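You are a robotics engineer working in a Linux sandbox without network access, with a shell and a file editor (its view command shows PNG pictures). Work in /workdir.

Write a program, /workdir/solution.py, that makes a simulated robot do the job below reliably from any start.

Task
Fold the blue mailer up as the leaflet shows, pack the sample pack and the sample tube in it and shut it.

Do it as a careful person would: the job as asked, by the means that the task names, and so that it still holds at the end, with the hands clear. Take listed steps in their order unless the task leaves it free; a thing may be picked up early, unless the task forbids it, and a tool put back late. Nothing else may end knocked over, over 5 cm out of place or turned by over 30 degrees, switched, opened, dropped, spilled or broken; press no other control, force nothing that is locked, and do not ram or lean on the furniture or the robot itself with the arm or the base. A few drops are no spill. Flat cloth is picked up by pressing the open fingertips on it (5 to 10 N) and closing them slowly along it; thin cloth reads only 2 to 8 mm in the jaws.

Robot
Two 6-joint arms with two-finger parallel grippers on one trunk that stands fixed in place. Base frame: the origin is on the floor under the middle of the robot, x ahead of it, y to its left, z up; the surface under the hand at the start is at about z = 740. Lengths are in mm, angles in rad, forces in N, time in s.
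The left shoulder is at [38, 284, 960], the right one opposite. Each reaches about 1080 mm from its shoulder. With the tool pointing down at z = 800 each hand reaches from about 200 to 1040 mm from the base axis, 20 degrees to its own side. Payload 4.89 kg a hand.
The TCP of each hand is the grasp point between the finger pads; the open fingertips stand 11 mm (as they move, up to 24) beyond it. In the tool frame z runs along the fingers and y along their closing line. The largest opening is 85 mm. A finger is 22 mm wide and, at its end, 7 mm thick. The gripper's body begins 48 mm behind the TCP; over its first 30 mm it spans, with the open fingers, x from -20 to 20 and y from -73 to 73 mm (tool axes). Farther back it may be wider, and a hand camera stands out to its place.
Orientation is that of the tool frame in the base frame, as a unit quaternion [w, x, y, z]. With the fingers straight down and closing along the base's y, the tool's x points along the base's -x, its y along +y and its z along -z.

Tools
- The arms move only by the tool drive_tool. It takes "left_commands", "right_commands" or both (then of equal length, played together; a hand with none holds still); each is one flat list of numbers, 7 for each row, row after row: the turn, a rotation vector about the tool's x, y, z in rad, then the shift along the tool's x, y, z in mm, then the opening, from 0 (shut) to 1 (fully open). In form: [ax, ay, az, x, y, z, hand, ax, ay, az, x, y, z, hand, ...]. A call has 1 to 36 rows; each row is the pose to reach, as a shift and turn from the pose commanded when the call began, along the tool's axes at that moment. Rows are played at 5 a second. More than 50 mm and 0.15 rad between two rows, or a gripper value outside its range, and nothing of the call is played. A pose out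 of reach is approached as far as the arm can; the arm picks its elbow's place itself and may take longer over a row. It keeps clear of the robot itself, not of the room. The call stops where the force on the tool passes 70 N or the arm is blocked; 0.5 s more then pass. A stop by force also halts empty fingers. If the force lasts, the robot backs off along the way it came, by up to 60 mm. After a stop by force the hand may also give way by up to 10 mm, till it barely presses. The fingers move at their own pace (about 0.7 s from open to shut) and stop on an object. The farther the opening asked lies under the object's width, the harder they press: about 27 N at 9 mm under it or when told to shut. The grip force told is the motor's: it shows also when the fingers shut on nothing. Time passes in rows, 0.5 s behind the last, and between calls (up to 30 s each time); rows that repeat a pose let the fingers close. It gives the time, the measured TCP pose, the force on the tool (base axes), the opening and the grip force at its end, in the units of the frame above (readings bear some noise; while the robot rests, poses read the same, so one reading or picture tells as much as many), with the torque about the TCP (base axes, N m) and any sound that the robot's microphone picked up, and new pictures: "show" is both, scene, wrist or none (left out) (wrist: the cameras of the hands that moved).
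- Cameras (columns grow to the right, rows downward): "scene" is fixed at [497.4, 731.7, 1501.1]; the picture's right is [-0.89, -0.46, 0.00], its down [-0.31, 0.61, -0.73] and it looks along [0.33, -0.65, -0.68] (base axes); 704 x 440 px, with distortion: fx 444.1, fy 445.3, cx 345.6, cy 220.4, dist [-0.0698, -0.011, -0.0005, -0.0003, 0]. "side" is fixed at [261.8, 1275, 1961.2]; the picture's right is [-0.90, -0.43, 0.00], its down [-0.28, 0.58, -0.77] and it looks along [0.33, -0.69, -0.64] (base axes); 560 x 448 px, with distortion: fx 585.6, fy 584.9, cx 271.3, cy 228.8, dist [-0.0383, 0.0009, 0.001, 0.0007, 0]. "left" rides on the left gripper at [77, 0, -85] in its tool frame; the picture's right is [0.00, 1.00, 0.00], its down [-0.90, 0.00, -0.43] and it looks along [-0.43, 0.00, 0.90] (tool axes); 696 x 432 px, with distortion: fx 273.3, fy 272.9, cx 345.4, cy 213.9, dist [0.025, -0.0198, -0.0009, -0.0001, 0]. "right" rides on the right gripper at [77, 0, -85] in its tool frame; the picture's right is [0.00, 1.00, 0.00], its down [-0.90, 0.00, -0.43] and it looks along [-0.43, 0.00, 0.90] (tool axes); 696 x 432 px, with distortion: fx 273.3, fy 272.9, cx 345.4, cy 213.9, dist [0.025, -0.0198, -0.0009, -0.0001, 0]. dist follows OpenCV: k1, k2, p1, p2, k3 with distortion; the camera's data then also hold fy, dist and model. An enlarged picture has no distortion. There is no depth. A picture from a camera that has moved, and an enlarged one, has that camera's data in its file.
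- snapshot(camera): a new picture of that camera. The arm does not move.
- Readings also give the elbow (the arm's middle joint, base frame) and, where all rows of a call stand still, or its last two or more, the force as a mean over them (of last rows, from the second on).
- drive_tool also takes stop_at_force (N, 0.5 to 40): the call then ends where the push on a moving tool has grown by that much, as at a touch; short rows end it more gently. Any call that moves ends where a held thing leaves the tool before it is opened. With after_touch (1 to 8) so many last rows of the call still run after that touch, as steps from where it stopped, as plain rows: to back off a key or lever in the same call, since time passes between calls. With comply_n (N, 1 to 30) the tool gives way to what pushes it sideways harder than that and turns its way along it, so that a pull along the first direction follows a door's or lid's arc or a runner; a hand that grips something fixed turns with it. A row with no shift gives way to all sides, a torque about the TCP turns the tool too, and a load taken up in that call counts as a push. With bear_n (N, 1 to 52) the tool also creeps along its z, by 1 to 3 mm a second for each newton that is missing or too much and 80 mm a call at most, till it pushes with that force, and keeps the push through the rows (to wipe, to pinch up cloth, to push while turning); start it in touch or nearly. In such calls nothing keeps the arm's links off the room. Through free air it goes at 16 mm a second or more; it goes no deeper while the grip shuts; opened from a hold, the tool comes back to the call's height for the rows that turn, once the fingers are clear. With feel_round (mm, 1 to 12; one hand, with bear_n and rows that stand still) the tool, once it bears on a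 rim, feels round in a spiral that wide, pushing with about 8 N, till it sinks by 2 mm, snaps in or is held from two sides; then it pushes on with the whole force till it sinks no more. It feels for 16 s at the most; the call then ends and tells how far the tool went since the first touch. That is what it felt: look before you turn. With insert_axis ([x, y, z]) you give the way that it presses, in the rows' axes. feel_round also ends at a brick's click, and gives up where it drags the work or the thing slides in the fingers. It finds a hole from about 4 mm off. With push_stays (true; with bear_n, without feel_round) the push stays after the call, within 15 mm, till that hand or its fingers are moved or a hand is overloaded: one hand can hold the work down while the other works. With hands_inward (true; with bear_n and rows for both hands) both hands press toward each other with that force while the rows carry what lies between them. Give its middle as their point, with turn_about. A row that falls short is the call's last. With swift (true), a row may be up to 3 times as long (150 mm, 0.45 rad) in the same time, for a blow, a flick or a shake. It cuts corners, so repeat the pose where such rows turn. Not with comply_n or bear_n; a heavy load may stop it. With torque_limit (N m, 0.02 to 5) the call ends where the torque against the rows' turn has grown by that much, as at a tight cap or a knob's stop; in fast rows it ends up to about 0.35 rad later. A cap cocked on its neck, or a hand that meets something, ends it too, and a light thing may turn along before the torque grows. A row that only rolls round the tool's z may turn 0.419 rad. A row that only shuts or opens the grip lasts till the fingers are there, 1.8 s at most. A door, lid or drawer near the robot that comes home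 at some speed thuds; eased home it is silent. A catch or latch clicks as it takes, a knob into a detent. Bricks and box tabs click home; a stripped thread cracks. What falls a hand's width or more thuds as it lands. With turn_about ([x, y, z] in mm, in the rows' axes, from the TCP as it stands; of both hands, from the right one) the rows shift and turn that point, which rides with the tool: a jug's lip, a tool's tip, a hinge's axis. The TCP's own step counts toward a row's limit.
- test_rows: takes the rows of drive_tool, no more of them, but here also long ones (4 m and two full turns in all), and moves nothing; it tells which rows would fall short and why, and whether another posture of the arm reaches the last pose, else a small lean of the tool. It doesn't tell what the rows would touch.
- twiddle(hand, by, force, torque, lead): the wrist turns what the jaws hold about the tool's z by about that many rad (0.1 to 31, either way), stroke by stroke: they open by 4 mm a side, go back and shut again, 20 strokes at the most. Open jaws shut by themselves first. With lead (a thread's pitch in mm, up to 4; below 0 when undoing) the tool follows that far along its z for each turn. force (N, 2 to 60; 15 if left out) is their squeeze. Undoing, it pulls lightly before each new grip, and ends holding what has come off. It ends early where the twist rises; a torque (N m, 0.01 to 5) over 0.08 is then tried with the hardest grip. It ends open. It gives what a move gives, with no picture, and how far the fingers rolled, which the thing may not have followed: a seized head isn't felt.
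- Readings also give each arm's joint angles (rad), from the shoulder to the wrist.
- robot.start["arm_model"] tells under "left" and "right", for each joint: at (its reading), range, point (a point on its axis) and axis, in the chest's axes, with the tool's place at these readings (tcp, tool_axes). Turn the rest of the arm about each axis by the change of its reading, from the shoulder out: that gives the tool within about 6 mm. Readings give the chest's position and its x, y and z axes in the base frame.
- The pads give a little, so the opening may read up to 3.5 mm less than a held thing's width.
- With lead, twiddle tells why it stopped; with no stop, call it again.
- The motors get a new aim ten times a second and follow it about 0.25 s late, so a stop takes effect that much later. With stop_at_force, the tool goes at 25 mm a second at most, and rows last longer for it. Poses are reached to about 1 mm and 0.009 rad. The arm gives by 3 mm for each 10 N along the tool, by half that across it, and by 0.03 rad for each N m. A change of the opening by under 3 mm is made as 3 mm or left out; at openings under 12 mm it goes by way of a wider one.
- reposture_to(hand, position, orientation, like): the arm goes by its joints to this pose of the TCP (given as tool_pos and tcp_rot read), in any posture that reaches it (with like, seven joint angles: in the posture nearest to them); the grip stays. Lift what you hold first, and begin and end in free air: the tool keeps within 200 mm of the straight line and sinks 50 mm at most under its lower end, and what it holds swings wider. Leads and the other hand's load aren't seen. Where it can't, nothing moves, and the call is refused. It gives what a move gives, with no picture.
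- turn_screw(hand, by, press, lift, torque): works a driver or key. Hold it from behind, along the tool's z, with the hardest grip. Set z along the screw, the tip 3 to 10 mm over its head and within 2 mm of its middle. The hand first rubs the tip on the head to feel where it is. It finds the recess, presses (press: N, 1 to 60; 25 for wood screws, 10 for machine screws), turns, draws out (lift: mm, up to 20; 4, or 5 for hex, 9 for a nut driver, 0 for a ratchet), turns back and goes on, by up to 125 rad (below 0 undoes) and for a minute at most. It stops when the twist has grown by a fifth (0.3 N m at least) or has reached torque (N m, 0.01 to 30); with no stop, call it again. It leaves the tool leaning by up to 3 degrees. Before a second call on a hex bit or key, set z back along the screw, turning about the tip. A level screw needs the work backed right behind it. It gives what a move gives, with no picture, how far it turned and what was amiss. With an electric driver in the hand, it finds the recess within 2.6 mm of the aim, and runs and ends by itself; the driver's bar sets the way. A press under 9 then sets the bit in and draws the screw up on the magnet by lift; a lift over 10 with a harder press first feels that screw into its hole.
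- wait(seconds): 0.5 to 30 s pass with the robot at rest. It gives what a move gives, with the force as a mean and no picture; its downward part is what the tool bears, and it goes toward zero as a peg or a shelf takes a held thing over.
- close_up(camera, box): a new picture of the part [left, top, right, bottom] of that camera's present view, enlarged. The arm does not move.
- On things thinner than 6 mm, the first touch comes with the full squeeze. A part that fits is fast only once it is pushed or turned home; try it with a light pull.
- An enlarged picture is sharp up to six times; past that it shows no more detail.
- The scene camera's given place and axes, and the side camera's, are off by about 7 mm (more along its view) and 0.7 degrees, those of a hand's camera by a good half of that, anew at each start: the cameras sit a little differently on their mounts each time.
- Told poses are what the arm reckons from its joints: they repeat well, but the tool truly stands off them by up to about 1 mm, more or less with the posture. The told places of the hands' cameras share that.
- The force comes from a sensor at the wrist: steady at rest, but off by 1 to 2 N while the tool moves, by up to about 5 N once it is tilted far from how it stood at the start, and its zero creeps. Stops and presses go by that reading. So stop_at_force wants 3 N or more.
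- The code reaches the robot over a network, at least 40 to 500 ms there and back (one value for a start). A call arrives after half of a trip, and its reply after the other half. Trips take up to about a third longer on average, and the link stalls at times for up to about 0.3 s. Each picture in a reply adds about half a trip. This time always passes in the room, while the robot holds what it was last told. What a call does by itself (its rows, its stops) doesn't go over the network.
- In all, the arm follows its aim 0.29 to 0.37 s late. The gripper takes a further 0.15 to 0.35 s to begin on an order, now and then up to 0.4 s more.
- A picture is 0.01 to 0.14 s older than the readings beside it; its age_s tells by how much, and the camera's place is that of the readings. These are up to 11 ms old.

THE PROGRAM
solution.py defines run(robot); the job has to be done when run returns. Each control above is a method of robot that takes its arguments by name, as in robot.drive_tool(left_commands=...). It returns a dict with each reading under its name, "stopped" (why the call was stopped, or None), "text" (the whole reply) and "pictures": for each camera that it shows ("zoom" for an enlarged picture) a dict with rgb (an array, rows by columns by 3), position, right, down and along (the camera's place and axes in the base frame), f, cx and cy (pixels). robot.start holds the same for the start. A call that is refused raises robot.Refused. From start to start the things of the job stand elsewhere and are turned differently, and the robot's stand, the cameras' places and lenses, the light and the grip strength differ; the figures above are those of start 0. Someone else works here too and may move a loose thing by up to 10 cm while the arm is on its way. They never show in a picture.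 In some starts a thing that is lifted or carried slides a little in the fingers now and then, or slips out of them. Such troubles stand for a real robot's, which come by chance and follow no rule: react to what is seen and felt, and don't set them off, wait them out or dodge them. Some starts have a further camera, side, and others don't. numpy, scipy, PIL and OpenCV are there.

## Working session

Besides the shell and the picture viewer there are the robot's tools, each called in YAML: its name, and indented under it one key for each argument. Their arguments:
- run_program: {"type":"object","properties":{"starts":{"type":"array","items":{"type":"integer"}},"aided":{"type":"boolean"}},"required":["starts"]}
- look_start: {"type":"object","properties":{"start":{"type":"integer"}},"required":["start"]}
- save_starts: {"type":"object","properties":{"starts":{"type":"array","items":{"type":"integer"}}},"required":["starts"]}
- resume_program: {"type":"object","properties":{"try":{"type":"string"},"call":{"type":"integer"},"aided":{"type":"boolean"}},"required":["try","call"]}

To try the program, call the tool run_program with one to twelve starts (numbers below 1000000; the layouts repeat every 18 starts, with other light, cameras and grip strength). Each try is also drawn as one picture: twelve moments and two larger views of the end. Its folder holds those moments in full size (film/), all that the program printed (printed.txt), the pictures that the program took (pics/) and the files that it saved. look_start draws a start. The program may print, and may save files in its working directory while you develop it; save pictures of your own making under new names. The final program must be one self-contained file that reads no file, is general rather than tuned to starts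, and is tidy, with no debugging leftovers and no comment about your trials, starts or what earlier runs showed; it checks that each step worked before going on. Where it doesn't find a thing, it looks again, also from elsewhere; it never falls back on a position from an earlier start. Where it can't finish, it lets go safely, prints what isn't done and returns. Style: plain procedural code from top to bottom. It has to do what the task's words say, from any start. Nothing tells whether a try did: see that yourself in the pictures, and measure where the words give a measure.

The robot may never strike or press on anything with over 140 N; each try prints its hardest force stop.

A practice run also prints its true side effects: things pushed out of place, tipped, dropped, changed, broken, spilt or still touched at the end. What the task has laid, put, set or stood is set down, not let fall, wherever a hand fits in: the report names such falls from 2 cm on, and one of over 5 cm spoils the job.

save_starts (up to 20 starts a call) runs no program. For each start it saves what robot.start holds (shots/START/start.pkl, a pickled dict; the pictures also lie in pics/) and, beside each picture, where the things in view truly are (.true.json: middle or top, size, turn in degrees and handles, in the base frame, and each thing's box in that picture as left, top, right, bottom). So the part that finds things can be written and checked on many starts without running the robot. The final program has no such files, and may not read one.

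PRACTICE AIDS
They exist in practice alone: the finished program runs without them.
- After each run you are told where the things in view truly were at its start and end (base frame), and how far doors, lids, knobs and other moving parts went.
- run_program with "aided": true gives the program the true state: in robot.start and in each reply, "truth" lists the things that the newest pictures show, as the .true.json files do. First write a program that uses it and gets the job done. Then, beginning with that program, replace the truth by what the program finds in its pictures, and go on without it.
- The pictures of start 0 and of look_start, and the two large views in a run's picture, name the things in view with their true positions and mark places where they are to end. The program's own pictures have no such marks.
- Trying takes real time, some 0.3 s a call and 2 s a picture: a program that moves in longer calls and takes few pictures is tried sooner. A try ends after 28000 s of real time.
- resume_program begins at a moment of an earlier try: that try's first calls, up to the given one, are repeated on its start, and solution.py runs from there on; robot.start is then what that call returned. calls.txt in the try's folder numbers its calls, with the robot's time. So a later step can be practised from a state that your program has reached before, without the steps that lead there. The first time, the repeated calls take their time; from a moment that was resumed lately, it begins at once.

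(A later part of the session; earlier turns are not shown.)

```bash
cd /workdir; cat src/p1_head.py; cat src/p2_vision.py; cat vt.py
```

```text
"""Folds the blue mailer, packs the sample tube and the sample pack in it and shuts it.

The mailer's frame: u to its right, v toward its lid, z up from the table, origin under the middle of its base.
A side s is -1 (left) or +1 (right), for hands and for parts of the mailer alike. Angles are in degrees.
Card springs back to about half of what it was bent, so flaps that must stay up are bent well past upright.
"""
import re

import cv2
import numpy as np
from scipy.spatial.transform import Rotation

HAND = {-1: 'left', 1: 'right'}
SIDES = (-1, 1)
TABLE = 740.0
DOWN = (0, 0, -1)
FRONT = (0, -1, 0)
CAMERA_ON_TOOL = (77, 0, -85)

# What is known at the moment: the last reply, each hand's commanded pose, the mailer's pose and folds, and so on.
now = {}


class Failed(Exception):
    """A step did not do what it should."""


# ---------------------------------------------------------------- geometry

def vec(*values):
    return np.array(values, float)


def unit(v):
    return np.asarray(v, float) / np.linalg.norm(v)


def cos_sin(degrees):
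    return np.cos(np.radians(degrees)), np.sin(np.radians(degrees))


def wrap(degrees):
    return (degrees + 180) % 360 - 180


def turn(axis, degrees):
    return Rotation.from_rotvec(np.asarray(axis, float) * np.radians(degrees)).as_matrix()


def axes(z, x):
    """The rotation with this z axis and an x axis as near to x as can be."""
    z = unit(z)
    x = unit(x - z * (z @ x))
    return np.column_stack([x, np.cross(z, x), z])


def to_base(points, place=None):
    """From the mailer's frame, as it lies at place = (x, y, yaw), to the base frame."""
    x, y, yaw = now['place'] if place is None else place
    return np.asarray(points, float) @ turn((0, 0, 1), yaw).T + (x, y, TABLE)


def to_mailer(points, place=None):
    x, y, yaw = now['place'] if place is None else place
    return (np.asarray(points, float) - (x, y, TABLE)) @ turn((0, 0, 1), yaw)


def rectangle(u0, u1, v0, v1):
    return [(u0, v0), (u1, v0), (u1, v1), (u0, v1)]


def make_panels():
    """The flat blank: for each panel its parent, a point of its crease, the way it leads off, and its outline."""
    ear = [(100, 64.5), (154, 65), (158, 68), (158, 106), (135, 120), (100, 122)]
    wing = [(92, 126), (102, 127), (112, 133), (127, 149), (146, 180), (146, 217), (92, 237)]
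    half_tuck = [(87.5, 244), (87.5, 281), (84.8, 291), (77.5, 298.3), (67.5, 301)]
    table = [('base', None, (0, 0), (0, 0), rectangle(-103.2, 103.2, -61.4, 61.4)),
             ('front wall', 'base', (0, -61.4), (0, -1), rectangle(-100.5, 100.5, -124.4, -61.4)),
             ('back wall', 'base', (0, 61.4), (0, 1), rectangle(-100.5, 100.5, 61.4, 124.4)),
             ('lid', 'back wall', (0, 124.4), (0, 1), rectangle(-92, 92, 124.4, 244)),
             ('tuck', 'lid', (0, 244), (0, 1), half_tuck + [(-u, v) for u, v in half_tuck[::-1]])]
    for s in SIDES:
        side = HAND[s] + ' '
        for name, parent, crease, outline in (
                ('front ear', 'front wall', 100, [(u, -v) for u, v in ear]),
                ('back ear', 'back wall', 100, ear),
                ('wing', 'lid', 92, wing),
                ('outer wall', 'base', 103.2, rectangle(103.2, 166.4, -62, 62)),
                ('wall top', side + 'outer wall', 166.4, rectangle(166.4, 173, -58, 58)),
                ('inner wall', side + 'wall top', 173, [(173, -58), (235, -55), (235, 55), (173, 58)])):
            table.append((side + name, parent, (s * crease, 0), (s, 0), [(s * u, v) for u, v in outline]))
    panels = {}
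    for name, parent, pivot, way, outline in table:
        corners = np.array(outline, float)
        along = np.roll(corners, -1, 0) - corners
        normals = along[:, ::-1] * (1, -1) / np.linalg.norm(along, axis=1)[:, None]
        normals *= np.sign(((corners - corners.mean(0)) * normals).sum(1))[:, None]
        rim = [(*(a + d * f), *n) for a, d, n in zip(corners, along, normals)
               for count in [int(np.linalg.norm(d) / 6)] for f in (np.arange(count) + 0.5) / max(count, 1)]
        panels[name] = dict(parent=parent, pivot=vec(*pivot, 0), axis=vec(way[1], -way[0], 0),
                            corners=corners, normals=normals, rim=np.array(rim))
    for name, panel in panels.items():
        beyond = panel['rim'][:, :2] + 0.3 * panel['rim'][:, 2:]
        joined = [covers(other, beyond) for key, other in panels.items() if name == other['parent'] or key == panel['parent']]
        panel['cut'] = ~np.any(joined, 0)
    return panels


def covers(panel, points):
    """Which of these points of the flat blank lie on the panel."""
    return (points @ panel['normals'].T <= (panel['corners'] * panel['normals']).sum(1) + 0.6).all(1)


def panel_poses(place, folds):
    """For each panel the rotation and shift that take its flat coordinates to the base frame."""
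    poses = {'base': (turn((0, 0, 1), place[2]), vec(place[0], place[1], TABLE + 1.5))}
    for name, panel in PANELS.items():
        if panel['parent']:
            rotation, origin = poses[panel['parent']]
            folded = rotation @ turn(panel['axis'], folds[name])
            poses[name] = (folded, origin + (rotation - folded) @ panel['pivot'])
    return poses


PANELS = make_panels()
CREASES = [name for name in PANELS if name != 'base']


# ---------------------------------------------------------------- seeing

def make_view(side, picture):
    """A hand camera's picture with its colour maps."""
    red, green, blue = cv2.GaussianBlur(picture['rgb'].astype(np.float32), (0, 0), 0.6).transpose(2, 0, 1)
    purity = np.where(blue > green, (blue - red) / (blue + red + 20), 0).astype(np.float32)
    dark = (np.maximum(np.maximum(red, green), blue) < 52) & (green - red < 14) & (purity < 0.4)
    return dict(picture, side=side, purity=purity, blueness=blue - (red + green) / 2, dark=dark.astype(np.float32),
                red=red, green=green, blue=blue)


def camera(view, mount=None):
    """The camera's place and axes (columns: right, down, along), corrected for how it sits on its mount."""
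    mount = now['mount'][view['side']] if mount is None else mount
    told = np.column_stack([view['right'], view['down'], view['along']])
    return view['position'] + told @ mount[:3], told @ turn(mount[3:], 1)


def project(view, points, mount=None):
    position, rotation = camera(view, mount)
    local = (points - position) @ rotation
    depth = np.maximum(local[..., 2], 1e-3)
    x, y = local[..., 0] / depth, local[..., 1] / depth
    k1, k2, p1, p2, k3 = view.get('dist') or (0, 0, 0, 0, 0)
    r2 = np.minimum(x * x + y * y, 2.5)
    scale = 1 + r2 * (k1 + r2 * (k2 + r2 * k3))
    x, y = x * scale + 2 * p1 * x * y + p2 * (r2 + 2 * x * x), y * scale + p1 * (r2 + 2 * y * y) + 2 * p2 * x * y
    return np.clip(np.stack([view['f'] * x + view['cx'], view.get('fy', view['f']) * y + view['cy']], -1), -9e3, 9e3)


def read(view, layer, pixels):
    """A colour map's values at a 2-D array of pixels; outside the picture all counts as dark."""
    return cv2.remap(view[layer], pixels.astype(np.float32), None, cv2.INTER_LINEAR, borderValue=float(layer == 'dark'))


def hidden_by(poses, eye, points):
    """For the ray to each point and each panel: the share of the way at which they meet (inf if they don't)."""
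    shares = []
    for name, (rotation, origin) in poses.items():
        start, way = (eye - origin) @ rotation, (points - eye) @ rotation
        share = -start[2] / np.where(np.abs(way[:, 2]) < 1e-9, 1e-9, way[:, 2])
        hit = (share > 0) & covers(PANELS[name], start[:2] + share[:, None] * way[:, :2])
        shares.append(np.where(hit, share, np.inf))
    return np.array(shares)


def visible_edges(view, poses, mount=None):
    """Points where the blue should end in this view: on the outline, and on cut edges that face the camera.

    Gives their panels' numbers, their flat coordinates, their places and a step outward from each.
    """
    eye = camera(view, mount)[0]
    parts = []
    for number, (name, (rotation, origin)) in enumerate(poses.items()):
        rim = PANELS[name]['rim']
        facing = unit(eye - origin - rotation[:, :2] @ rim[:, :2].mean(0)) @ rotation[:, 2]
        flat = np.column_stack([rim[:, :2], np.full(len(rim), 1.5 * np.sign(facing))])
        parts.append((np.full(len(rim), number), flat, flat @ rotation.T + origin, rim[:, 2:] @ rotation[:, :2].T,
                      np.cross(rim[:, 2:] @ rotation[:, :2].T, rotation[:, 2]), PANELS[name]['cut'],
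                      np.full(len(rim), abs(facing) > 0.15)))
    number, flat, points, outward, tangent, cut, broad = (np.concatenate(part) for part in zip(*parts))
    ray = (points - eye) / np.linalg.norm(points - eye, axis=1)[:, None]
    step = np.cross(ray, tangent)
    step *= (np.sign((step * outward).sum(1)) / (np.linalg.norm(step, axis=1) + 1e-9))[:, None]
    on_outline = np.isinf(hidden_by(poses, eye, points + 5 * step)).all(0)
    in_front = (hidden_by(poses, eye, points) > 0.995).all(0) & (hidden_by(poses, eye, points + 3 * step) > 1.03).all(0)
    keep = broad & (on_outline | (cut & in_front & ((outward * ray).sum(1) < -0.35)))
    return number[keep], flat[keep], points[keep], step[keep]


def match_edges(view, points, step, reach, mount=None):
    """Looks across each edge, reach pixels to either side, for the nearest place where the blue ends.

    Gives the pixels found, the directions looked along, whether one was found and whether one could have been.
    """
    pixels = project(view, points, mount)
    across = project(view, points + step, mount) - pixels
    across /= np.linalg.norm(across, axis=1)[:, None] + 1e-9
    offsets = np.arange(-reach - 3, reach + 3.1, 0.5)
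    lines = pixels[:, None] + offsets[:, None] * across[:, None]
    blueness, purity, dark = (read(view, layer, lines) for layer in ('blueness', 'purity', 'dark'))
    at = np.arange(6, len(offsets) - 6)
    before, fall, after = (blueness[:, at + k - 1] - blueness[:, at + k + 1] for k in (-1, 0, 1))
    beyond = np.min([purity[:, at + k] for k in range(1, 6)], 0)
    good = ((fall > 7) & (fall >= before) & (fall > after) & (purity[:, at - 5] > 0.27)
            & (beyond < 0.6 * purity[:, at - 5]) & (dark[:, at + 6] < 0.5))
    best = np.argmin(np.where(good, np.abs(offsets[at]), np.inf), 1)
    pick = np.arange(len(pixels)), best
    fine = 0.25 * (after[pick] - before[pick]) / np.maximum(2 * fall[pick] - before[pick] - after[pick], 1e-6)
    found = pixels + (offsets[at][best] + fine)[:, None] * across
    middle = len(offsets) // 2
    return found, across, good[pick], dark[:, middle - 6:middle + 7].max(1) < 0.5


def support(views, place, folds, only=None):
    """How many edge points of the model (or of some of its panels) the pictures bear out, and how many they could."""
    poses = panel_poses(place, folds)
    seen = total = 0
    for view in views:
        number, _, points, step = visible_edges(view, poses)
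        keep = np.isin(number, [i for i, name in enumerate(poses) if only is None or name in only])
        if keep.any():
            _, _, found, free = match_edges(view, points[keep], step[keep], 2)
            seen, total = seen + (found & free).sum(), total + free.sum()
    return seen, total


def fit(views, place, folds, mount_play=0.0):
    """Moves the model, its folds and (with mount_play) the cameras till its edges lie on those in the pictures."""
    def unpack(x):
        return panel_poses(x[:3], dict(zip(CREASES, x[3:-12]))), {-1: x[-12:-6], 1: x[-6:]}

    def misses(x):
        poses, mounts = unpack(x)
        rotations, origins = (np.array(part) for part in zip(*poses.values()))
        return np.concatenate([((project(view, np.einsum('nij,nj->ni', rotations[number], flat) + origins[number],
                                         mounts[view['side']]) - found) * across).sum(1)
                               for view, number, flat, found, across in matches])

    prior = np.r_[place, [folds[name] for name in CREASES], now['mount'][-1], now['mount'][1]]
    play = np.r_[30, 30, 10, [now['play'][name] for name in CREASES], np.tile([4, 4, 4, 0.4, 0.4, 0.4], 2) * mount_play]
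    free = np.flatnonzero(play)
    x = prior.copy()
    for reach in (14, 9, 6, 4, 3, 2):
        poses, mounts = unpack(x)
        matches = []
        for view in views:
            number, flat, points, step = visible_edges(view, poses, mounts[view['side']])
            if len(points):
                found, across, ok, _ = match_edges(view, points, step, reach, mounts[view['side']])
                matches.append((view, number[ok], flat[ok], found[ok], across[ok]))
        if sum(len(match[1]) for match in matches) < 20:
            break
        miss = misses(x)
        slopes = np.column_stack([(misses(x + 0.01 * np.eye(len(x))[i]) - miss) / 0.01 for i in free])
        change = np.zeros(len(free))
        for _ in range(5):
            weight = 0.5 / (1 + ((miss + slopes @ change) / (0.3 * reach)) ** 2)
            change = -np.linalg.solve(slopes.T * weight @ slopes + np.diag(play[free] ** -2.0),
                                      slopes.T * weight @ miss + (x - prior)[free] / play[free] ** 2)
        x[free] += change
    return x[:3], dict(zip(CREASES, x[3:-12])), unpack(x)[1]


def search(views, place, folds, shift, swing):
    """The rough pose, within shift mm and swing degrees of place, at which the model covers the blue best."""
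    poses = panel_poses((0, 0, 0), folds)
    inside, rims = [], []
    for name, (rotation, origin) in poses.items():
        rim = PANELS[name]['rim'][::4]
        inside.append((rim[:, :2] - 3 * rim[:, 2:]) @ rotation[:, :2].T + origin)
        rims.append((rim[:, :2] + 14 * rim[:, 2:]) @ rotation[:, :2].T + origin)
    inside, rims = np.concatenate(inside), np.concatenate(rims)
    steps = np.arange(-shift, shift + 1, 14)
    shifts = np.array([(place[0] + dx, place[1] + dy, 0) for dx in steps for dy in steps])
    best = (-np.inf, place)
    for yaw in place[2] + np.arange(-swing, swing + 1, 7.5):
        score = np.zeros(len(shifts))
        spin = turn((0, 0, 1), yaw)
        for view in views:
            eye = (camera(view)[0] - (place[0], place[1], 0)) @ spin
            outside = rims[np.isinf(hidden_by(poses, eye, rims)).all(0)]
            for points, sign in ((inside, 1), (outside, -1)):
                pixels = project(view, shifts[:, None] + points @ spin.T)
                is_blue = read(view, 'purity', pixels) > 0.27
                score += sign * ((2 * is_blue - 1) * (1 - read(view, 'dark', pixels))).sum(1)
        if score.max() > best[0]:
            best = (score.max(), vec(*shifts[score.argmax(), :2], wrap(yaw)))
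    return best[1]
import numpy as np, cv2, glob, vis, time, json
G={}
for f in ('p1_head','p2_vision'): exec(compile(open(f'/workdir/src/{f}.py').read(),f,'exec'),G)
globals().update(G)
def lv(path): return make_view(-1 if 'left' in path else 1,vis.loadpic(path))
def reset():
    now['mount']={s:np.zeros(6) for s in SIDES}; now['play']={n:0 for n in CREASES}; now['folds']={n:0. for n in CREASES}
def draw(view,place,folds,k=2,crop=None):
    im=cv2.resize(view['rgb'][:,:,::-1],None,fx=k,fy=k,interpolation=cv2.INTER_CUBIC); P=panel_poses(place,folds)
    n,f,p,s=visible_edges(view,P); fd,ac,ok,fr=match_edges(view,p,s,2); px=project(view,p)
    for q,o,r in zip(px,ok,fr): cv2.circle(im,tuple(((q+.5)*k*4-2).astype(int)),5,(0,255,0) if o and r else (0,0,255) if r else (0,255,255),-1,cv2.LINE_AA,2)
    if crop:
        c=((px.min(0)+px.max(0))/2*k).astype(int); x0=int(np.clip(c[0]-crop[0]//2,0,im.shape[1]-crop[0])); y0=int(np.clip(c[1]-crop[1]//2,0,im.shape[0]-crop[1])); im=im[y0:y0+crop[1],x0:x0+crop[0]]
    return im
def calib(run):
    reset(); V=[lv(f'{run}/pics/00{i}_{h}.png') for i in (1,2,3) for h in ('left','right')]
    t=time.time(); p=search(V[:2],(780,30,0),now['folds'],210,180); t1=time.time()
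    p,_,_=fit(V[:2],p,now['folds']); p0=p.copy()
    for _ in range(2): p,f,m=fit(V,p,now['folds'],1.); now['mount']=m
    return V,p,p0,(t1-t,time.time()-t1)
if __name__=='__main__':
    np.set_printoptions(precision=2,suppress=True,linewidth=200); ims=[]
    for s,tr in ((16,(704,94,-87)),(0,(823,76,140)),(12,(758,-5,-115)),(15,(710,154,-101)),(22,(820,30,32)),(27,(726,102,-64))):
        V,p,p0,t=calib(f'runs/026_start{s}'); print(s,p0-tr,p-tr,now['mount'][-1],now['mount'][1],support(V,p,now['folds']),np.array(t))
        if s in (16,15): ims+=[draw(V[i],p,now['folds'],crop=(690,560)) for i in (2,5)]
    vis.sheet(ims,'/tmp/w.png',2)
```

```bash
cd /workdir; cat lib.py; cat real.py
```

```text
import numpy as np, json, pickle, re
from scipy.spatial.transform import Rotation as Rot
S = {}
def quat_R(q): return Rot.from_quat([q[1],q[2],q[3],q[0]]).as_matrix()
def R_quat(R):
    q=Rot.from_matrix(R).as_quat(); return [float(q[3]),float(q[0]),float(q[1]),float(q[2])]
def unit(v):
    v=np.asarray(v,float); return v/np.linalg.norm(v)
def rot(axis,deg): return Rot.from_rotvec(unit(axis)*np.radians(deg)).as_matrix()
def frame(z,x):
    z=unit(z); x=np.asarray(x,float); x=unit(x-z*(x@z)); return np.column_stack([x,np.cross(z,x),z])
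def tip_len(w):
    return 11+np.sqrt(57.5**2-(37-(85.4-w)/2)**2)-44
def init(robot):
    S['robot']=robot; S['last']=robot.start; S['n']=0
    for h in ('left','right'):
        sync(h); S[h+'_w']=min(85.,robot.start[h+'_opening'])
        if S[h+'_w']<2: S[h+'_w']=0.
def sync(h):
    r=S['last']; S[h]=(np.array(r[h+'_tool_pos'],float),quat_R(r[h+'_tcp_rot']))
def pose(h): return (S[h][0].copy(),S[h][1].copy(),S[h+'_w'])
def nrows(a,b,step,turn):
    d=np.linalg.norm(b[0]-a[0]); t=Rot.from_matrix(a[1].T@b[1]).magnitude()
    return max(1,int(np.ceil(max(d/step,t/turn)-1e-6)))
def between(a,b,f):
    return (a[0]+(b[0]-a[0])*f, a[1]@Rot.from_rotvec(Rot.from_matrix(a[1].T@b[1]).as_rotvec()*f).as_matrix(), b[2])
def go(left=None,right=None,step=40.,turn=0.14,show='none',**kw):
    paths={h:(p if isinstance(p,list) else [p]) for h,p in (('left',left),('right',right)) if p is not None}
    n=max(len(p) for p in paths.values())
    for h in paths: paths[h]=[pose(h)]+paths[h]+[paths[h][-1]]*(n-len(paths[h]))
    rows={h:[] for h in paths}
    for i in range(n):
        k=max(nrows(p[i],p[i+1],step,turn) for p in paths.values())
        for h,p in paths.items(): rows[h]+=[between(p[i],p[i+1],(j+1)/k) for j in range(k)]
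    total=len(next(iter(rows.values())))
    for a in range(0,total,36):
        args={}; aim={h:pose(h) for h in('left','right')}
        for h in rows:
            p0,R0=S[h]; flat=[]
            for p,R,w in rows[h][a:a+36]:
                flat+=list(Rot.from_matrix(R0.T@R).as_rotvec())+list(R0.T@(p-p0))+[min(1,max(0,w/85))]
            args[h+'_commands']=[float(v) for v in flat]
        r=S['robot'].drive_tool(show=show if a+36>=total else 'none',**args,**kw); S['last']=r; S['n']+=1
        for h in rows:
            p,R,w=rows[h][a:a+36][-1]; S[h]=(p,R); S[h+'_w']=w
        if r['stopped']:
            print('  STOP',r['stopped'][:110]); sync('left'); sync('right')
            if 'held thing' in r['stopped']:
                k=a+int(re.search(r'row (\d+)',r['stopped'])[1])-1
                return go(**{h:rows[h][k:] if h in rows else aim[h] for h in aim},step=50,turn=.149,show=show,**kw)
            if 'stop_at_force' not in kw: raise RuntimeError(r['stopped'])
            break
    return r
def report(tag=''):
    r=S['last']; s=f"[{S['n']}] t={r['time_s']} {tag}"
    for h in ('left','right'):
        if h+'_tool_pos' in r:
            e=np.array(r[h+'_tool_pos'])-S[h][0]
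            s+=f" | {h[0]} p={r[h+'_tool_pos']} e={np.round(e,1).tolist()} F={r[h+'_wrist_force']} w={r[h+'_opening']}"
    print(s)
def save(name,obj): pickle.dump(obj,open(name,'wb'))
def truth(name='blue mailer'):
    for t in S['last'].get('truth',[]):
        if t['name']==name or t['name']=='blue mailer '+name: return t
def angles(tag=''):
    tr=S['last'].get('truth',[]); m=truth()
    sh=lambda n:''.join(w[0] for w in n.replace('blue mailer ','').split())
    print('   ',tag,(m['centre'],m['yaw'],m['tilt']) if m else None,' '.join(f"{sh(t['name'])}={t['now']:.0f}" for t in sorted(tr,key=lambda t:t['name']) if 'now' in t and abs(t['now'])>0.5))
def set_frame(c,yaw):
    a=np.radians(yaw); S['M']=np.array([[np.cos(a),-np.sin(a),0],[np.sin(a),np.cos(a),0],[0,0,1]]); S['O']=np.array([c[0],c[1],740.])
def true_frame():
    m=truth(); c=np.array(m['centre'][:2],float); num=0; den=0
    for t in S['last']['truth']:
        if 'pivot' in t:
            q={'left outer wall':(-103.2,0),'right outer wall':(103.2,0),'front wall':(0,-61.4),'back wall':(0,61.4)}.get(t['name'][12:])
            if q is not None:
                d=np.array(t['pivot'][:2])-c; num+=q[0]*d[1]-q[1]*d[0]; den+=q[0]*d[0]+q[1]*d[1]
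    y=np.degrees(np.arctan2(num,den)) if den or num else m['yaw']
    y=m['yaw']+np.clip((y-m['yaw']+180)%360-180,-.5,.5)
    set_frame(c,y)
def tip(p,z=(0,0,-1),x=(0,-1,0),w=0):
    R=S['M']@frame(z,x); return (S['O']+S['M']@np.array(p,float)-R[:,2]*tip_len(w),R,w)
def where(h):
    r=S['last']; R=quat_R(r[h+'_tcp_rot']); P=np.array(r[h+'_tool_pos'])+R[:,2]*tip_len(max(0,r[h+'_opening']))
    return S['M'].T@(P-S['O'])
def rep(tag='',hands=('left','right')):
    r=S['last']; s=f"[{S['n']}] t={r['time_s']} {tag}"
    for h in hands:
        e=S['M'].T@(np.array(r[h+'_tool_pos'])-S[h][0])
        s+=f" | {h[0]} tip={np.round(where(h),1).tolist()} e={np.round(e,1).tolist()} F={np.round(S['M'].T@r[h+'_wrist_force'],1).tolist()} w={r[h+'_opening']}"
    print(s)
    for l in r['text'].split('\n'):
        if ':' not in l or not any(l.startswith(k) for k in ('time_s','left_','right_','chest','left joints','right joints')): print('      >',l[:260])
def zoom(cam,P,half=60):
    c=S['robot'].start['pictures'][cam] if 'cams' not in S else S['cams'][cam]
    d=S['O']+S['M']@np.array(P,float)-c['position']; z=d@c['along']
    x=c['f']*(d@c['right'])/z+c['cx']; y=c['f']*(d@c['down'])/z+c['cy']; h=half*c['f']/z
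    H,W=c['rgb'].shape[:2]
    r=S['robot'].close_up(camera=cam,box=[int(max(0,x-h*1.6)),int(max(0,y-h)),int(min(W,x+h*1.6)),int(min(H,y+h))]); S['n']+=1
    if 'truth' in r: S['last']['truth']=r['truth']
    return r
_print=print
def print(*a):
    with open('log.txt','a') as f: _print(*a,file=f)
import numpy as np, lib, steps
from lib import S, print
steps.print=print
def sh(n): return ''.join(w[0] for w in n.replace('blue mailer ','').split()).replace('tf','tf') if n!='blue mailer lid' else 'lid'
def angs():
    tr=S['last'].get('truth',[]); a={sh(t['name']):t['now'] for t in tr if 'now' in t}
    return a
def log(tag,pic=0):
    r=S['last']
    if pic:
        q=S['robot'].snapshot(camera='scene'); S['n']+=1
        if 'truth' in q: r['truth']=q['truth']
    m=lib.truth(); a=angs(); old=S.setdefault('old',{}); ch={k:v for k,v in a.items() if abs(v-old.get(k,0))>1.5}; old.update(ch)
    F=' '.join(f"{h[0]}F={np.round(S['M'].T@r[h+'_wrist_force']).astype(int).tolist()} w={r[h+'_opening']:.0f}" for h in('left','right'))
    e=max(np.linalg.norm(np.array(r[h+'_tool_pos'])-S[h][0]) for h in('left','right'))
    print(f"[{S['n']}] {r['time_s']} {tag}:",(m['centre'][:2],m['yaw'],m['tilt']) if m else None,' '.join(f'{k}={v:.0f}' for k,v in ch.items()),'|',F,f'e={e:.0f}')
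    for l in r['text'].split('\n'):
        if l.strip()=='taken': continue
        if 'click' in l or 'sound' in l or ':' not in l or not any(l.startswith(k) for k in ('time_s','left_','right_','chest','left joints','right joints','truth','stops so far')): print('      >',l[:200])
def locate():
    if lib.truth(): lib.true_frame()
def attach(robot):
    lib.init(robot); S['log']=log; S['locate']=locate; locate()
    ow=robot.wait
    def w(seconds): S['n']+=1; return ow(seconds=seconds)
    steps.wait=lambda t: S.__setitem__('last',w(t))
def zoom(P,half=60,cam='scene'):
    if cam not in S.setdefault('cams',{}):
        S['cams'][cam]=S['robot'].snapshot(camera=cam)['pictures'][cam]; S['n']+=1
    return lib.zoom(cam,P,half)
import pickle, os
_attach=attach
def key(r): return np.r_[r['left_tool_pos'],r['right_tool_pos'],r['time_s']*.5]
def attach(robot):
    _attach(robot); best=None
    if robot.start['time_s']>1 and os.path.exists('/workdir/cmd.pkl'):
        with open('/workdir/cmd.pkl','rb') as f:
            while True:
                try: k,c=pickle.load(f)
                except Exception: break
                d=np.linalg.norm(k-key(robot.start))
                if best is None or d<=best[0]: best=(d,c)
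        if best and best[0]<1.2: S.update(best[1]); print('restored',round(best[0],2))
        else: print('NOT restored')
    og=lib.go
    def go(*a,**k):
        r=og(*a,**k)
        with open('/workdir/cmd.pkl','ab') as f: f.write(pickle.dumps((key(r),{n:S[n] for n in ('left','right','left_w','right_w')})))
        return r
    steps.go=go
```

```bash
cd /workdir; wc steps.py; cat steps.py | head -c 29000
```

```text
  282  1014 18808 steps.py
import numpy as np
import lib
from lib import S, go, pose, frame, unit, tip_len, rot, set_frame
HAND={-1:'left',1:'right'}
A=lambda *v: np.array(v,float)
cs=lambda d:(np.cos(np.radians(d)),np.sin(np.radians(d)))
def G(P,z,x,w=0,n=None,back=0,dy=0):
    """pose with the fingertip (or the point `back` behind it) at P; with n, its side that faces n touches P"""
    R=frame(z,x); P=np.array(P,float)+R[:,2]*back-R[:,1]*dy
    if n is not None: n=unit(n); P=P-n*(11*abs(n@R[:,0])+(w/2+(6.5 if back<7 else 12.5))*abs(n@R[:,1]))
    R=S['M']@R; return (S['O']+S['M']@P-R[:,2]*tip_len(w),R,w)
def up(p,dz): return (p[0]+[0,0,dz],p[1],p[2])
def shift(p,d): return (p[0]+S['M']@np.array(d,float),p[1],p[2])
def move(s,path,other=None,**kw):
    k={HAND[s]:path}
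    if other is not None: k[HAND[-s]]=other
    return go(**k,**kw)
def wait(t): S['last']=S['robot'].wait(seconds=t)
def press(s,p,depth=7): move(s,up(p,-depth),step=8)
def hold_pose(u,v,z,x,w): return G((u,v,3),z,x,w,n=(0,0,-1))
PARK=lambda s: G((s*230,-60,200),(-s*.2,0,-1),(0,-1,0),0)
def lever(s,u,r,th,v0):
    c,sn=cs(th); n=A(0,sn,c); z=A(-s*.25,.87,-.42)
    return G(A(u,v0-r*c,1.5+r*sn)-1.5*n,z,(0,0,-1),0,n=n,back=np.interp(th,(15,35),(6,0)))
def crease_back():
    H=hold_pose(-20,98,(-.1,-.1,-1),(1,1,0),50)
    L=lambda th: lever(-1,-25,174,th,61.4)
    move(1,[up(H,120),up(H,12)],[shift(L(0),(0,-45,80)),shift(L(0),(0,-45,-12))]); press(1,H); log('T1 hold')
    move(-1,[shift(L(0),(0,0,-10))]+[L(t) for t in range(0,71,10)],step=30); log('T1 up',1)
    move(-1,[L(t) for t in range(60,-1,-15)]+[shift(L(0),(0,-5,-10)),shift(L(0),(0,-50,-10))]); log('T1 down')
def lid_push(th):
    c,sn=cs(th); d=A(0,c,sn); n=A(0,-sn,c); z=A(.8,np.interp(th,(25,90,135),(.3,0,.15)),-.58)
    return G(A(-87.5,61.4,1.5)+200*d-1.5*n,z,-d,0,n=n,back=16)
def back_wall(top=134):
    H=hold_pose(0,-28,(0,.76,-.65),(0,-1,0),70); p=lid_push(16)
    q=pose('right'); far=shift(p,(-75,-20,10))
    move(1,[up(q,60),shift(up(H,90),(40,0,0)),shift(up(H,70),(30,0,0)),up(H,12)],[up(pose('left'),60),G((-200,-100,170),(.5,.5,-.7),(0,-1,0)),up(far,60),far]); press(1,H); locate(); log('back hold',1)
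    move(-1,[p]+[lid_push(t) for t in list(range(28,top-5,12))+[top]],step=35); log('back over',1); wait(7)
    move(-1,[lid_push(t) for t in (120,105,90,75,66)]+[shift(lid_push(66),(-70,0,0))]); log('back free')
def front_wall(top=138):
    H=hold_pose(15,18,(0,0,-1),(0,-1,0),70)
    def L(th):
        c,sn=cs(th); n=A(0,sn,c); z=A(.4,.87,-np.interp(th,(20,120),(.42,.9)))
        return G(A(-30,-61.4-51*c,1.5+51*sn)-1.5*n,z,(0,0,-1),0,n=n,back=np.interp(th,(15,35),(6,0)))
    q=pose('right')
    move(1,[up(q,30),up(H,60),up(H,40),up(H,12)],[up(pose('left'),0),G((-220,-80,170),(.5,.5,-.7),(0,-1,0)),shift(L(0),(-20,-60,80)),shift(L(0),(0,-45,-12))]); press(1,H); locate(); log('front hold')
    move(-1,[shift(L(0),(0,0,-10))]+[L(t) for t in list(range(0,top-5,15))+[top]],step=20); log('front over',1); wait(7)
    move(-1,[L(t) for t in (115,95,75,62)]+[shift(L(62),(0,-30,20))]); log('front free')
def ear_push(s,f,e,wall=82):
    """s: side, f: -1 front / +1 back wall, e: the ear's angle"""
    cw,sw=cs(wall); c,sn=cs(e); sv=A(0,f*cw,sw); nv=A(0,-f*sw,cw); av=A(s,0,0)
    d=av*c+nv*sn; n=nv*c-av*sn; ca,sa=cs(np.interp(e,(0,70,165),(-8,0,38))); z=A(-s*ca,f*sa,-np.interp(e,(70,165),(1.1,1.5)))
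    return G(A(s*100,f*61.4,1.5)+17*sv+43*d-1.5*n,z,(0,0,-1),0,n=n)
def ears(s,top=163):
    H=hold_pose(-s*15,-4,(s*.25,0,-1),(-s,0,0),36); q=pose(HAND[-s]); o=pose(HAND[s])
    E=lambda f,e: ear_push(s,f,e)
    st=lambda f: shift(E(f,0),(0,f*26,0))
    move(-s,[up(q,max(0,850-q[0][2])),up(H,110),up(H,12)],[up(o,max(0,850-o[0][2])),shift(st(-1),(s*50,0,100)),shift(st(-1),(s*50,0,30))]); press(-s,H); locate()
    for f in (-1,1):
        move(s,[shift(st(f),(s*50,0,30)),st(f)]+[E(f,e) for e in list(range(0,top-5,20))+[top]],step=25); log(f'ear {s} {f}',1); wait(4)
        move(s,[E(f,e) for e in (140,115,90,70)]+[shift(E(f,70),(s*60,0,30))]); log('free')
def lifted(h,z=900):
    p=pose(h); return up(p,max(0,z-p[0][2]))
def slide(d,wall=86):
    c,sn=cs(wall); sv=A(0,-c,sn); P=lambda r,w: G(A(30,-61.4,1.5)+r*sv,-sv,(1,0,0),w)
    move(1,[lifted('right'),P(110,36),P(42,36)],[lifted('left'),PARK(-1)]); move(1,[P(42,0)]*2); log('pinch')
    move(1,shift(P(42,0),d),step=25); move(1,[shift(P(42,30),d)]*2); move(1,shift(P(120,30),d)); log('slid')
def both(f,**kw): return go(left=f(-1),right=f(1),**kw)
def fork(s,u,v,z,e,w):
    c,sn=cs(e); return G(A(s*u,v,z)+A(-s*sn,0,c)*w/2,(-s*c,0,-sn),(0,-1,0),w)
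def flap(s,th,ab,w,r=38,v=-6):
    """grip on the inner wall: outer wall at th, inner wall at ab degrees"""
    P=A(103.2,1.5)+63.2*A(*cs(th))+6.6*A(*cs((th+ab)/2))+r*A(*cs(ab)); c,sn=cs(ab)
    return G((s*P[0],v,P[1]),(-s*c,0,-sn),(0,-1,0),w)
def side_crease(s):
    F=lambda *a: fork(s,*a); P=lambda *a: flap(s,*a)
    def arc(th,v): c,sn=cs(th); return F(103.2+112*c+3*sn,v,1.5+112*sn-3*c,36,36)
    H=hold_pose(-s*25,12,(s*.25,0,-1),(-s,0,0),24)
    move(-s,[lifted(HAND[-s]),up(H,110),up(H,12)],[lifted(HAND[s]),F(260,-45,70,45,36),F(260,-45,-2,36,36)]); press(-s,H); locate()
    move(s,[F(245,-45,-12,36,36),F(220,-45,-12,36,36),arc(5,-45),arc(15,-35),arc(25,-10),arc(36,-6)],step=15); log('chain up')
    move(s,[P(36,36,16),P(36,36,0),P(36,36,0),P(36,36,0)]); log('gripped')
    move(s,[P(t,t,0) for t in (50,65,78,89)]); log('wall up',1)
    q=pose(HAND[-s]); move(-s,[(q[0]+[0,0,20],q[1],34),up(q,100),G((-s*300,-40,190),(s*.3,0,-1),(-s,0,0),85)])
    move(s,[P(t,a,0) for t,a in ((75,105),(58,120),(42,132),(28,138),(15,138))]); log('bent',1); wait(6)
    move(s,[P(t,a,0) for t,a in ((28,130),(42,120))]); log('eased'); move(s,[P(42,120,30)]*2); move(s,P(42,120,30,110)); log('creased')
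def side_close(s,pull):
    F=lambda *a: fork(s,*a)
    def arc(th,v=-8): c,sn=cs(th); return F(103.2+50*c+1.5*sn,v,1.5+50*sn-1.5*c,np.interp(th,(20,90),(34,42)),85)
    start=[lifted(HAND[s]),F(200,-8,110,60,85),F(200,-8,30,34,85),F(165,-8,8,34,85)]
    if pull:
        H=lambda z,w: G((-s*98,0,z),(0,0,-1),(-s,0,0),w)
        move(-s,[lifted(HAND[-s]),H(110,85),H(76,85)],start)
        move(-s,H(64,85),step=5); log('touch')
        for z,w in ((61,74),(58,66),(55.5,60)): move(-s,H(z,w))
        log('pulled',1)
    else:
        H=hold_pose(-s*25,12,(s*.25,0,-1),(-s,0,0),24)
        move(-s,[lifted(HAND[-s]),up(H,110),up(H,12)],start); press(-s,H)
    locate()
    move(s,[arc(t) for t in (20,40,55,70,82,90)],step=12); log('outer up',1)
    for z,e,w in ((50,46,66),(50,54,50),(47,66,42)): move(s,[F(104.7,-8,z,e,w)]*2)
    log('over',1)
    move(s,[F(104.7,-8,38,78,42),F(104.7,-8,20,90,42)],step=8); log('inner down')
    for w in (30,20,11): move(s,F(104.7,-8,18,90,w))
    move(s,[G((s*99.9,-8,17),(0,0,-1),(0,-1,0),0)]*3); log('pinched'); print('   w',S['last'][HAND[s]+'_opening'])
    move(s,[G((s*99.9,-8,17),(0,0,-1),(0,-1,0),30)]*2); move(s,G((s*99.9,-8,110),(0,0,-1),(0,-1,0),30),up(pose(HAND[-s]),40)); log('side free',1)
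def cage(c,yaw,dg):
    """dg=1: left finger in the back corner, right one in the front corner"""
    c0=S['O'][:2].copy(); y0=np.degrees(np.arctan2(S['M'][1,0],S['M'][0,0]))
    K=lambda s,o,z: G((s*(170.5+o),-s*dg*(70+o),z),(0,0,-1),(s,0,0),0)
    both(lambda s:[lifted(HAND[s]),K(s,10,110),K(s,10,12)]); both(lambda s:[K(s,10,.8),K(s,0,.8)],step=6); log('caged')
    P={-1:[],1:[]}
    for f in np.linspace(0,1,9)[1:]:
        set_frame(c0+(np.array(c)-c0)*f,y0+(yaw-y0)*f)
        for s in P: P[s].append(K(s,0,.8))
    both(lambda s:P[s],step=16,turn=.06); both(lambda s:[K(s,5,2),K(s,8,40),K(s,8,110)]); log('moved')
def locate(): S['locate']()
def log(tag,pic=0): S['log'](tag,pic)
def deep(s,th,t1,w,g=1.8,v=0):
    P=A(103.2,1.5)+63.2*A(*cs(th))+g*A(*cs(th+t1)); c,sn=cs(th+t1)
    return G((s*P[0],v,P[1]),(-s*c,0,-sn),(0,-1,0),w)
def side_crease(s,v0=-48):
    F=lambda *a: fork(s,*a); P=lambda *a: deep(s,*a)
    def arc(th,v,r=112): c,sn=cs(th); return F(103.2+r*c+3*sn,v,1.5+r*sn-3*c,36,36)
    H=hold_pose(-s*40,8,(0,0,-1),(0,-1,0),24)
    move(-s,[lifted(HAND[-s]),up(H,110),up(H,12)],[lifted(HAND[s]),F(260,v0,70,45,36),F(260,v0,-2,36,36)]); press(-s,H); locate()
    move(s,[F(245,v0,-12,36,36),F(220,v0,-12,36,36),arc(5,v0),arc(15,-42),arc(25,-15),arc(36,0)],step=15); log('chain up')
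    move(s,[P(36,0,13,45)]*2); move(s,P(36,0,13),step=15); log('deep',1)
    move(s,[P(36,0,0)]*2); log('gripped')
    move(s,[P(t,0,0) for t in (50,65,78,89)]); log('wall up',1)
    q=pose(HAND[-s]); move(-s,[(q[0]+[0,0,20],q[1],34),up(q,100),G((-s*300,-40,190),(s*.3,0,-1),(0,-1,0),85)])
    move(s,[P(t,a,0) for t,a in ((75,25),(62,50),(52,75),(42,98))]); log('bent',1); wait(5)
    move(s,[P(t,a,0) for t,a in ((44,75),(46,58))]); log('eased'); move(s,[P(46,58,30)]*2); move(s,P(46,58,30,100)); log('creased',1)
def ear_pull(s):
    H=lambda v,z,w: G((s*98,v,z),(0,0,-1),(s,0,0),w)
    move(s,[lifted(HAND[s]),H(-4,130,85),H(-4,76,85)])
    move(s,H(-4,64,85),step=5); log('touch')
    for v,z,w in ((-7,61,74),(-9,58,66),(-10,55.5,60)): move(s,H(v,z,w))
    log('pulled',1)
def side_close(s):
    F=lambda *a: fork(s,*a); v=-6
    def arc(th): c,sn=cs(th); return F(103.2+50*c+1.5*sn,v,1.5+50*sn-1.5*c,np.interp(th,(20,90),(34,42)),85)
    move(s,[lifted(HAND[s]),F(215,v,110,60,85),F(215,v,40,34,85),F(165,v,18,34,85)]); locate()
    move(s,[arc(t) for t in (35,45,55,70,82,90)],step=12); log('outer up',1)
    for z,e,w in ((50,46,62),(50,54,46),(49,66,36)): move(s,[F(104.7,v,z,e,w)]*2); log('over')
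    move(s,[F(104.7,v,44,78,32),F(104.7,v,36,90,28)],step=8); log('inner down',1)
    move(s,[F(104.7,v,24,90,29),F(104.7,v,13,90,30)],step=8); log('low',1)
def side_lock(s):
    F=lambda *a: fork(s,*a); v=-4
    for z,w in ((13,24),(13,18),(13,14),(13,10.3)): move(s,[F(104.7,v,z,90,w)]*2); log('close')
    wait(1); log('pinched',1)
def side_close(s,hold=1):
    F=lambda *a: fork(s,*a); v=-4
    def arc(th): c,sn=cs(th); return F(103.2+54*c+1.5*sn,v,1.5+54*sn-1.5*c,34,85)
    start=[lifted(HAND[s]),F(225,v,110,60,85),F(225,v,40,34,85),F(170,v,22,34,85)]
    if hold:
        H=hold_pose(-s*45,-4,(0,0,-1),(0,-1,0),24); move(-s,[lifted(HAND[-s]),up(H,130),up(H,12)],start); press(-s,H)
    else: move(s,start)
    locate()
    move(s,[arc(t) for t in (35,45,55,70,82,90)],step=12); log('outer up')
    for z,e,w in ((54,34,52),(53,50,43),(52,66,37)): move(s,[F(104.7,v,z,e,w)]*2); log('over',1)
    move(s,[F(104.7,v,46,80,32),F(104.7,v,36,90,28)],step=8); log('inner down',1)
    move(s,[F(104.7,v,24,90,29),F(104.7,v,13,90,30)],step=8); log('low',1)
def side_lock(s):
    F=lambda *a: fork(s,*a); v=-4
    for z,w in ((13,24),(13,18),(13,14),(13,10.3)): move(s,[F(104.7,v,z,90,w)]*2); log('close')
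    wait(2); log('pinched',1)
    T=lambda u,z,w: G((s*u,v,z),(0,0,-1),(0,-1,0),w)
    move(s,[T(99.6,13,24)]*2); move(s,T(99.6,85,24)); log('open',1); move(s,[T(97,85,0)]*2); move(s,T(97,70,0)); move(s,T(97,56,0),step=4); log('pressed'); move(s,T(97,130,0))
def nudge_back(s):
    def P(th):
        c,sn=cs(th); d=A(0,c,sn); n=A(0,-sn,c); z=A(-s*.8,np.interp(th,(25,90,135),(.3,0,.15)),-.58)
        return G(A(s*87.5,61.4,1.5)+200*d-1.5*n,z,-d,0,n=n,back=16)
    H=hold_pose(-s*45,-4,(0,0,-1),(0,-1,0),24); far=shift(P(64),(s*90,0,0))
    move(-s,[lifted(HAND[-s]),up(H,130),up(H,12)],[lifted(HAND[s],930),G((s*230,40,220),(-s*.6,.2,-.7),(0,-1,0)),far]); press(-s,H)
    move(s,[P(64),P(76),P(91),P(80),shift(P(80),(s*90,0,0)),G((s*230,20,200),(-s*.6,.2,-.7),(0,-1,0),85)],step=30); log('nudged',1)
def rim(s,v=-8): return G((s*104.7,v,66.2)+A(s*3.7,0,-1.5),(-s*.374,0,-.927),(s,0,0),40)
def rim_hold(s,other=None):
    H=rim(s); move(s,[lifted(HAND[s]),up(shift(H,(s*30,0,0)),70),up(H,8)],other); press(s,H,8)
def wing_push(s,e):
    c,sn=cs(e); d=A(s*c,-sn,0); n=A(-s*sn,-c,0); ca,sa=cs(np.interp(e,(0,70,165),(-8,0,42))); z=A(-s*ca,sa,-np.interp(e,(70,165),(.8,1.0)))
    return G(A(s*92,61.4,130)+42*d-1.5*n,z,(0,0,-1),0,n=n)
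def wing(s,top=163):
    st=shift(wing_push(s,0),(0,16,0))
    rim_hold(-s,[lifted(HAND[s]),shift(st,(s*70,-30,50)),shift(st,(s*50,0,30))]); locate()
    move(s,[st]+[wing_push(s,e) for e in list(range(0,top-5,20))+[top]],step=25); log(f'wing {s}',1); wait(3)
    move(s,[wing_push(s,e) for e in (140,115,90,70)]+[shift(wing_push(s,70),(s*60,0,30))]); log('free')
def tuck_grip(s,lam,tau,w,d=22,u=25):
    dl=A(0,-np.sin(np.radians(lam)),np.cos(np.radians(lam))); dt=A(0,-np.sin(np.radians(lam+tau)),np.cos(np.radians(lam+tau)))
    return G(A(s*u,61.4,64.5)+119.6*dl+d*dt,-dt*.9+A(-s*.42,0,0),(s,0,0),w)
def tuck(s):
    P=lambda *a: tuck_grip(s,*a)
    rim_hold(-s,[lifted(HAND[s],1010),P(0,0,30,80),P(0,0,30,80)]); locate()
    move(s,P(0,0,30)); move(s,[P(0,0,0)]*2); log('tuck gripped')
    move(s,[P(-2,t,0) for t in (20,40,60,80,96)]); log('tuck bent',1)
    move(s,[P(-1,t,0) for t in (75,52)]); move(s,[P(-1,52,30)]*2); move(s,P(-1,52,30,90)); log('tuck free',1)
def lid_fork(s,lam,tau,w,e,d=34,u=-10):
    dl=A(0,-np.sin(np.radians(lam)),np.cos(np.radians(lam))); c,sn=cs(lam+tau); dt=A(0,-sn,c); n=A(0,c,sn)
    B=A(s*u,61.4,64.5)+119.6*dl+d*dt+1.5*n; ce,se=cs(e); z=A(0,se,-ce); y=A(0,ce,se)
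    B=B+n*6.5*max(0,y@n)
    return G(B+y*w/2,z,(s,0,0),w)
def shut(s):
    P=lambda *a: lid_fork(s,*a)
    move(s,[up(P(0,45,48,0),50),up(P(0,45,48,0),8)]); log('above')
    for a in ((2,55,48,0),(5,70,48,0),(10,85,48,0),(20,95,48,0),(35,102,46,5),(48,107,43,14),(57,109,42,22),(63,109,42,28),(68,107,43,31)): move(s,P(*a),step=10); log(f'{a}',a[0] in (20,48,63,68))
    def Q(lam,w):
        c,sn=cs(lam); ce,se=cs(31); y=A(0,ce,se); return G(A(-s*10,61.4,64.5)+88*A(0,-sn,c)+1.5*A(0,c,sn)-y*w/2,(0,se,-ce),(s,0,0),w)
    move(s,[Q(69,50),Q(71,62),Q(76,66),Q(83,66),Q(90,66),Q(93,66)],step=8); log('shut',1); wait(3)
    move(s,up(shift(Q(90,66),(0,-15,0)),100)); log('let go',1)
def wing_push(s,e):
    c,sn=cs(e); d=A(s*c,-sn,0); n=A(-s*sn,-c,0); ca,sa=cs(np.interp(e,(0,70,165),(-8,0,42))); z=A(-s*ca,sa,-np.interp(e,(70,165),(.75,.9)))
    return G(A(s*92,61.4,114)+36*d-1.5*n,z,(0,0,-1),0,n=n)
def base_hold(s,other=None):
    H=hold_pose(s*10,-22,(-s*.1,0,-1),(0,-1,0),24); move(s,[lifted(HAND[s]),up(H,130),up(H,12)],other); press(s,H)
def wing(s,top=160):
    st=shift(wing_push(s,0),(0,16,0))
    base_hold(-s,[lifted(HAND[s]),shift(st,(s*80,-30,50)),shift(st,(s*50,0,30))]); locate()
    move(s,[st]+[wing_push(s,e) for e in (0,15,30)],step=25); log(f'wing {s} 30')
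    move(s,[wing_push(s,e) for e in list(range(45,top-5,15))+[top]],step=25); log(f'wing {s}',1); wait(3)
    move(s,[wing_push(s,e) for e in (140,115,90,70)]+[shift(wing_push(s,70),(s*60,0,30))]); log('free')
def tuck(s):
    P=lambda *a: tuck_grip(s,*a)
    base_hold(-s,[lifted(HAND[s],1020),P(0,0,30,80),P(0,0,30,80)]); locate()
    move(s,P(0,0,30)); move(s,[P(0,0,0)]*2); log('tuck gripped',1)
    move(s,[P(-2,t,0) for t in (20,40,60,80,96)]); log('tuck bent',1)
    move(s,[P(-1,t,0) for t in (75,52)]); move(s,[P(-1,52,30)]*2); move(s,P(-1,52,30,90)); log('tuck free',1)
READY=lambda s,w=0: G((s*240,-50,170),(-s*.15,0,-1),(0,-1,0),w)
def clear():
    both(lambda s:[lifted(HAND[s],880),READY(s)])
def base_hold(s,other=None):
    H=hold_pose(s*10,-22,(-s*.1,0,-1),(0,-1,0),24); move(s,[up(shift(H,(s*60,-10,0)),140),up(H,120),up(H,12)],other); press(s,H)
def wing(s,w=9.5):
    Z=A(-s*.8,0,-.6); X=(0,0,-1)
    def push(e): c,sn=cs(e); n=A(-s*sn,-c,0); return G(A(s*92,61.4,118)+37*A(s*c,-sn,0)-1.5*n,Z,X,0,n=n)
    def straddle(u,w,gap=1.5): return G((s*(u+6.6),62.9+gap-w/2,118),Z,X,w)
    st=shift(push(0),(0,16,0))
    base_hold(-s,[shift(st,(s*90,-50,50)),shift(st,(s*60,0,30))]); locate()
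    move(s,[st]+[push(e) for e in (0,15,30,45,60,72)],step=20); log(f'wing {s} 72')
    move(s,[straddle(102,42,7)]*2); move(s,[straddle(88,42,7),straddle(70,38,5),straddle(54,32,3)],step=15); log('straddled',1)
    move(s,[straddle(54,24,1),straddle(54,w,0),straddle(54,w,0)]); log('pinched',1); wait(3)
    move(s,[straddle(54,26,2),straddle(58,36,4),straddle(80,44,6),straddle(110,44,6),straddle(170,44,6)],step=25); log('free')
    clear()
def tuck(s):
    P=lambda *a: tuck_grip(s,*a)
    base_hold(-s,[up(READY(s,30),140),P(0,0,30,110),P(0,0,30,80)]); locate()
    move(s,P(0,0,30)); move(s,[P(0,0,0)]*2); log('tuck gripped',1)
    move(s,[P(-2,t,0) for t in (20,40,60,80,96)]); log('tuck bent',1)
    move(s,[P(-1,t,0) for t in (75,52)]); move(s,[P(-1,52,30)]*2); move(s,P(-1,52,30,90)); log('tuck free',1)
def rim(s,v=-8): return G((s*103.5,v,66.2)+A(s*4.5,0,-2.0),(-s*.42,0,-.907),(s,0,0),40)
def rim_hold(s,other=None):
    H=rim(s); move(s,[up(shift(H,(s*60,0,0)),80),up(H,8)],other); press(s,H,7)
def tuck(s):
    P=lambda *a: tuck_grip(s,*a)
    rim_hold(-s,[up(READY(s,30),140),P(0,0,30,110),P(0,0,30,80)]); locate(); log('rim')
    move(s,P(0,0,30)); move(s,[P(0,0,0)]*2); log('tuck gripped',1)
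    move(s,[P(-2,t,0) for t in (20,40,60,80,96)]); log('tuck bent',1)
    move(s,[P(-1,t,0) for t in (75,52)]); move(s,[P(-1,52,30)]*2); move(s,P(-1,52,30,90)); log('tuck free',1)
def view(s,cam,target,w=85):
    d=unit(A(*target)-A(*cam)); x=unit(np.cross(d,np.cross((0,0,-1),d))); c,sn=cs(13.5)
    R=frame(d*c+x*sn,x); R=S['M']@R
    return (S['O']+S['M']@A(*cam)-R@A(77,0,-85),R,w)
READY=lambda s,w=85: view(s,(s*230,-170,310),(0,10,40),w)
def clear(show='none'):
    both(lambda s:[lifted(HAND[s],900),READY(s)],show=show)
def tuck(s):
    P=lambda *a: tuck_grip(s,*a)
    rim_hold(-s,[up(READY(s,30),20),P(0,0,30,110),P(0,0,30,80)]); locate(); log('rim')
    move(s,P(0,0,30)); move(s,[P(0,0,0)]*2); log('tuck gripped',1)
    move(s,[P(-2,t,0) for t in (20,40,60,80,96)]); log('tuck bent',1)
    move(s,[P(-1,t,0) for t in (75,52)]); move(s,[P(-1,52,30)]*2); move(s,P(-1,52,30,90)); log('tuck free',1)
def grasp_pose(c,yaw,z,w,want):
    ca,sa=cs(yaw); x=A(ca,sa,0); x*=np.sign(x@want); R=frame((0,0,-1),x)
    return (A(c[0],c[1],740+z)+[0,0,tip_len(w)],R,w)
def pack(s,c,yaw,width,z,place,tilt):
    want=A(-1,-s*.01,0); P=lambda h,w: grasp_pose(c,yaw,h,w,want); side=np.sign(P(0,0)[1][:,0]@S['M'][:,0])
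    move(s,P(150,85),show='wrist'); log('hover'); move(s,[P(40,width+26),P(z+1.5,width+26)],step=25)
    move(s,[P(z,width-5)]*2); log('gripped'); print('   w',S['last'][HAND[s]+'_opening'],S['last'][HAND[s]+'_grasp_force'])
    move(s,[P(60,width-5),P(160,width-5)],show='wrist'); log('lifted')
    u,v,h=place; ct,st=cs(tilt); Q=lambda dv,dz,w: G((-side*u,v+dv,h+dz),(0,st,-ct),(side,0,0),w)
    move(s,[shift(Q(-30,130,width-5),(s*130,-50,20)),Q(-v-25,130,width-5),Q(-v-15,70,width-5),Q(0,25,width-5)]); log('over',1)
    move(s,Q(0,0,width-5),step=8); log('down'); move(s,[Q(0,0,width+7)]*2); log('released',1)
    move(s,[Q(-4,25,width+7),Q(-v-15,70,width+7),Q(-v-25,130,width+7),shift(Q(-30,130,width+7),(s*130,-50,20))]); log('out')
```

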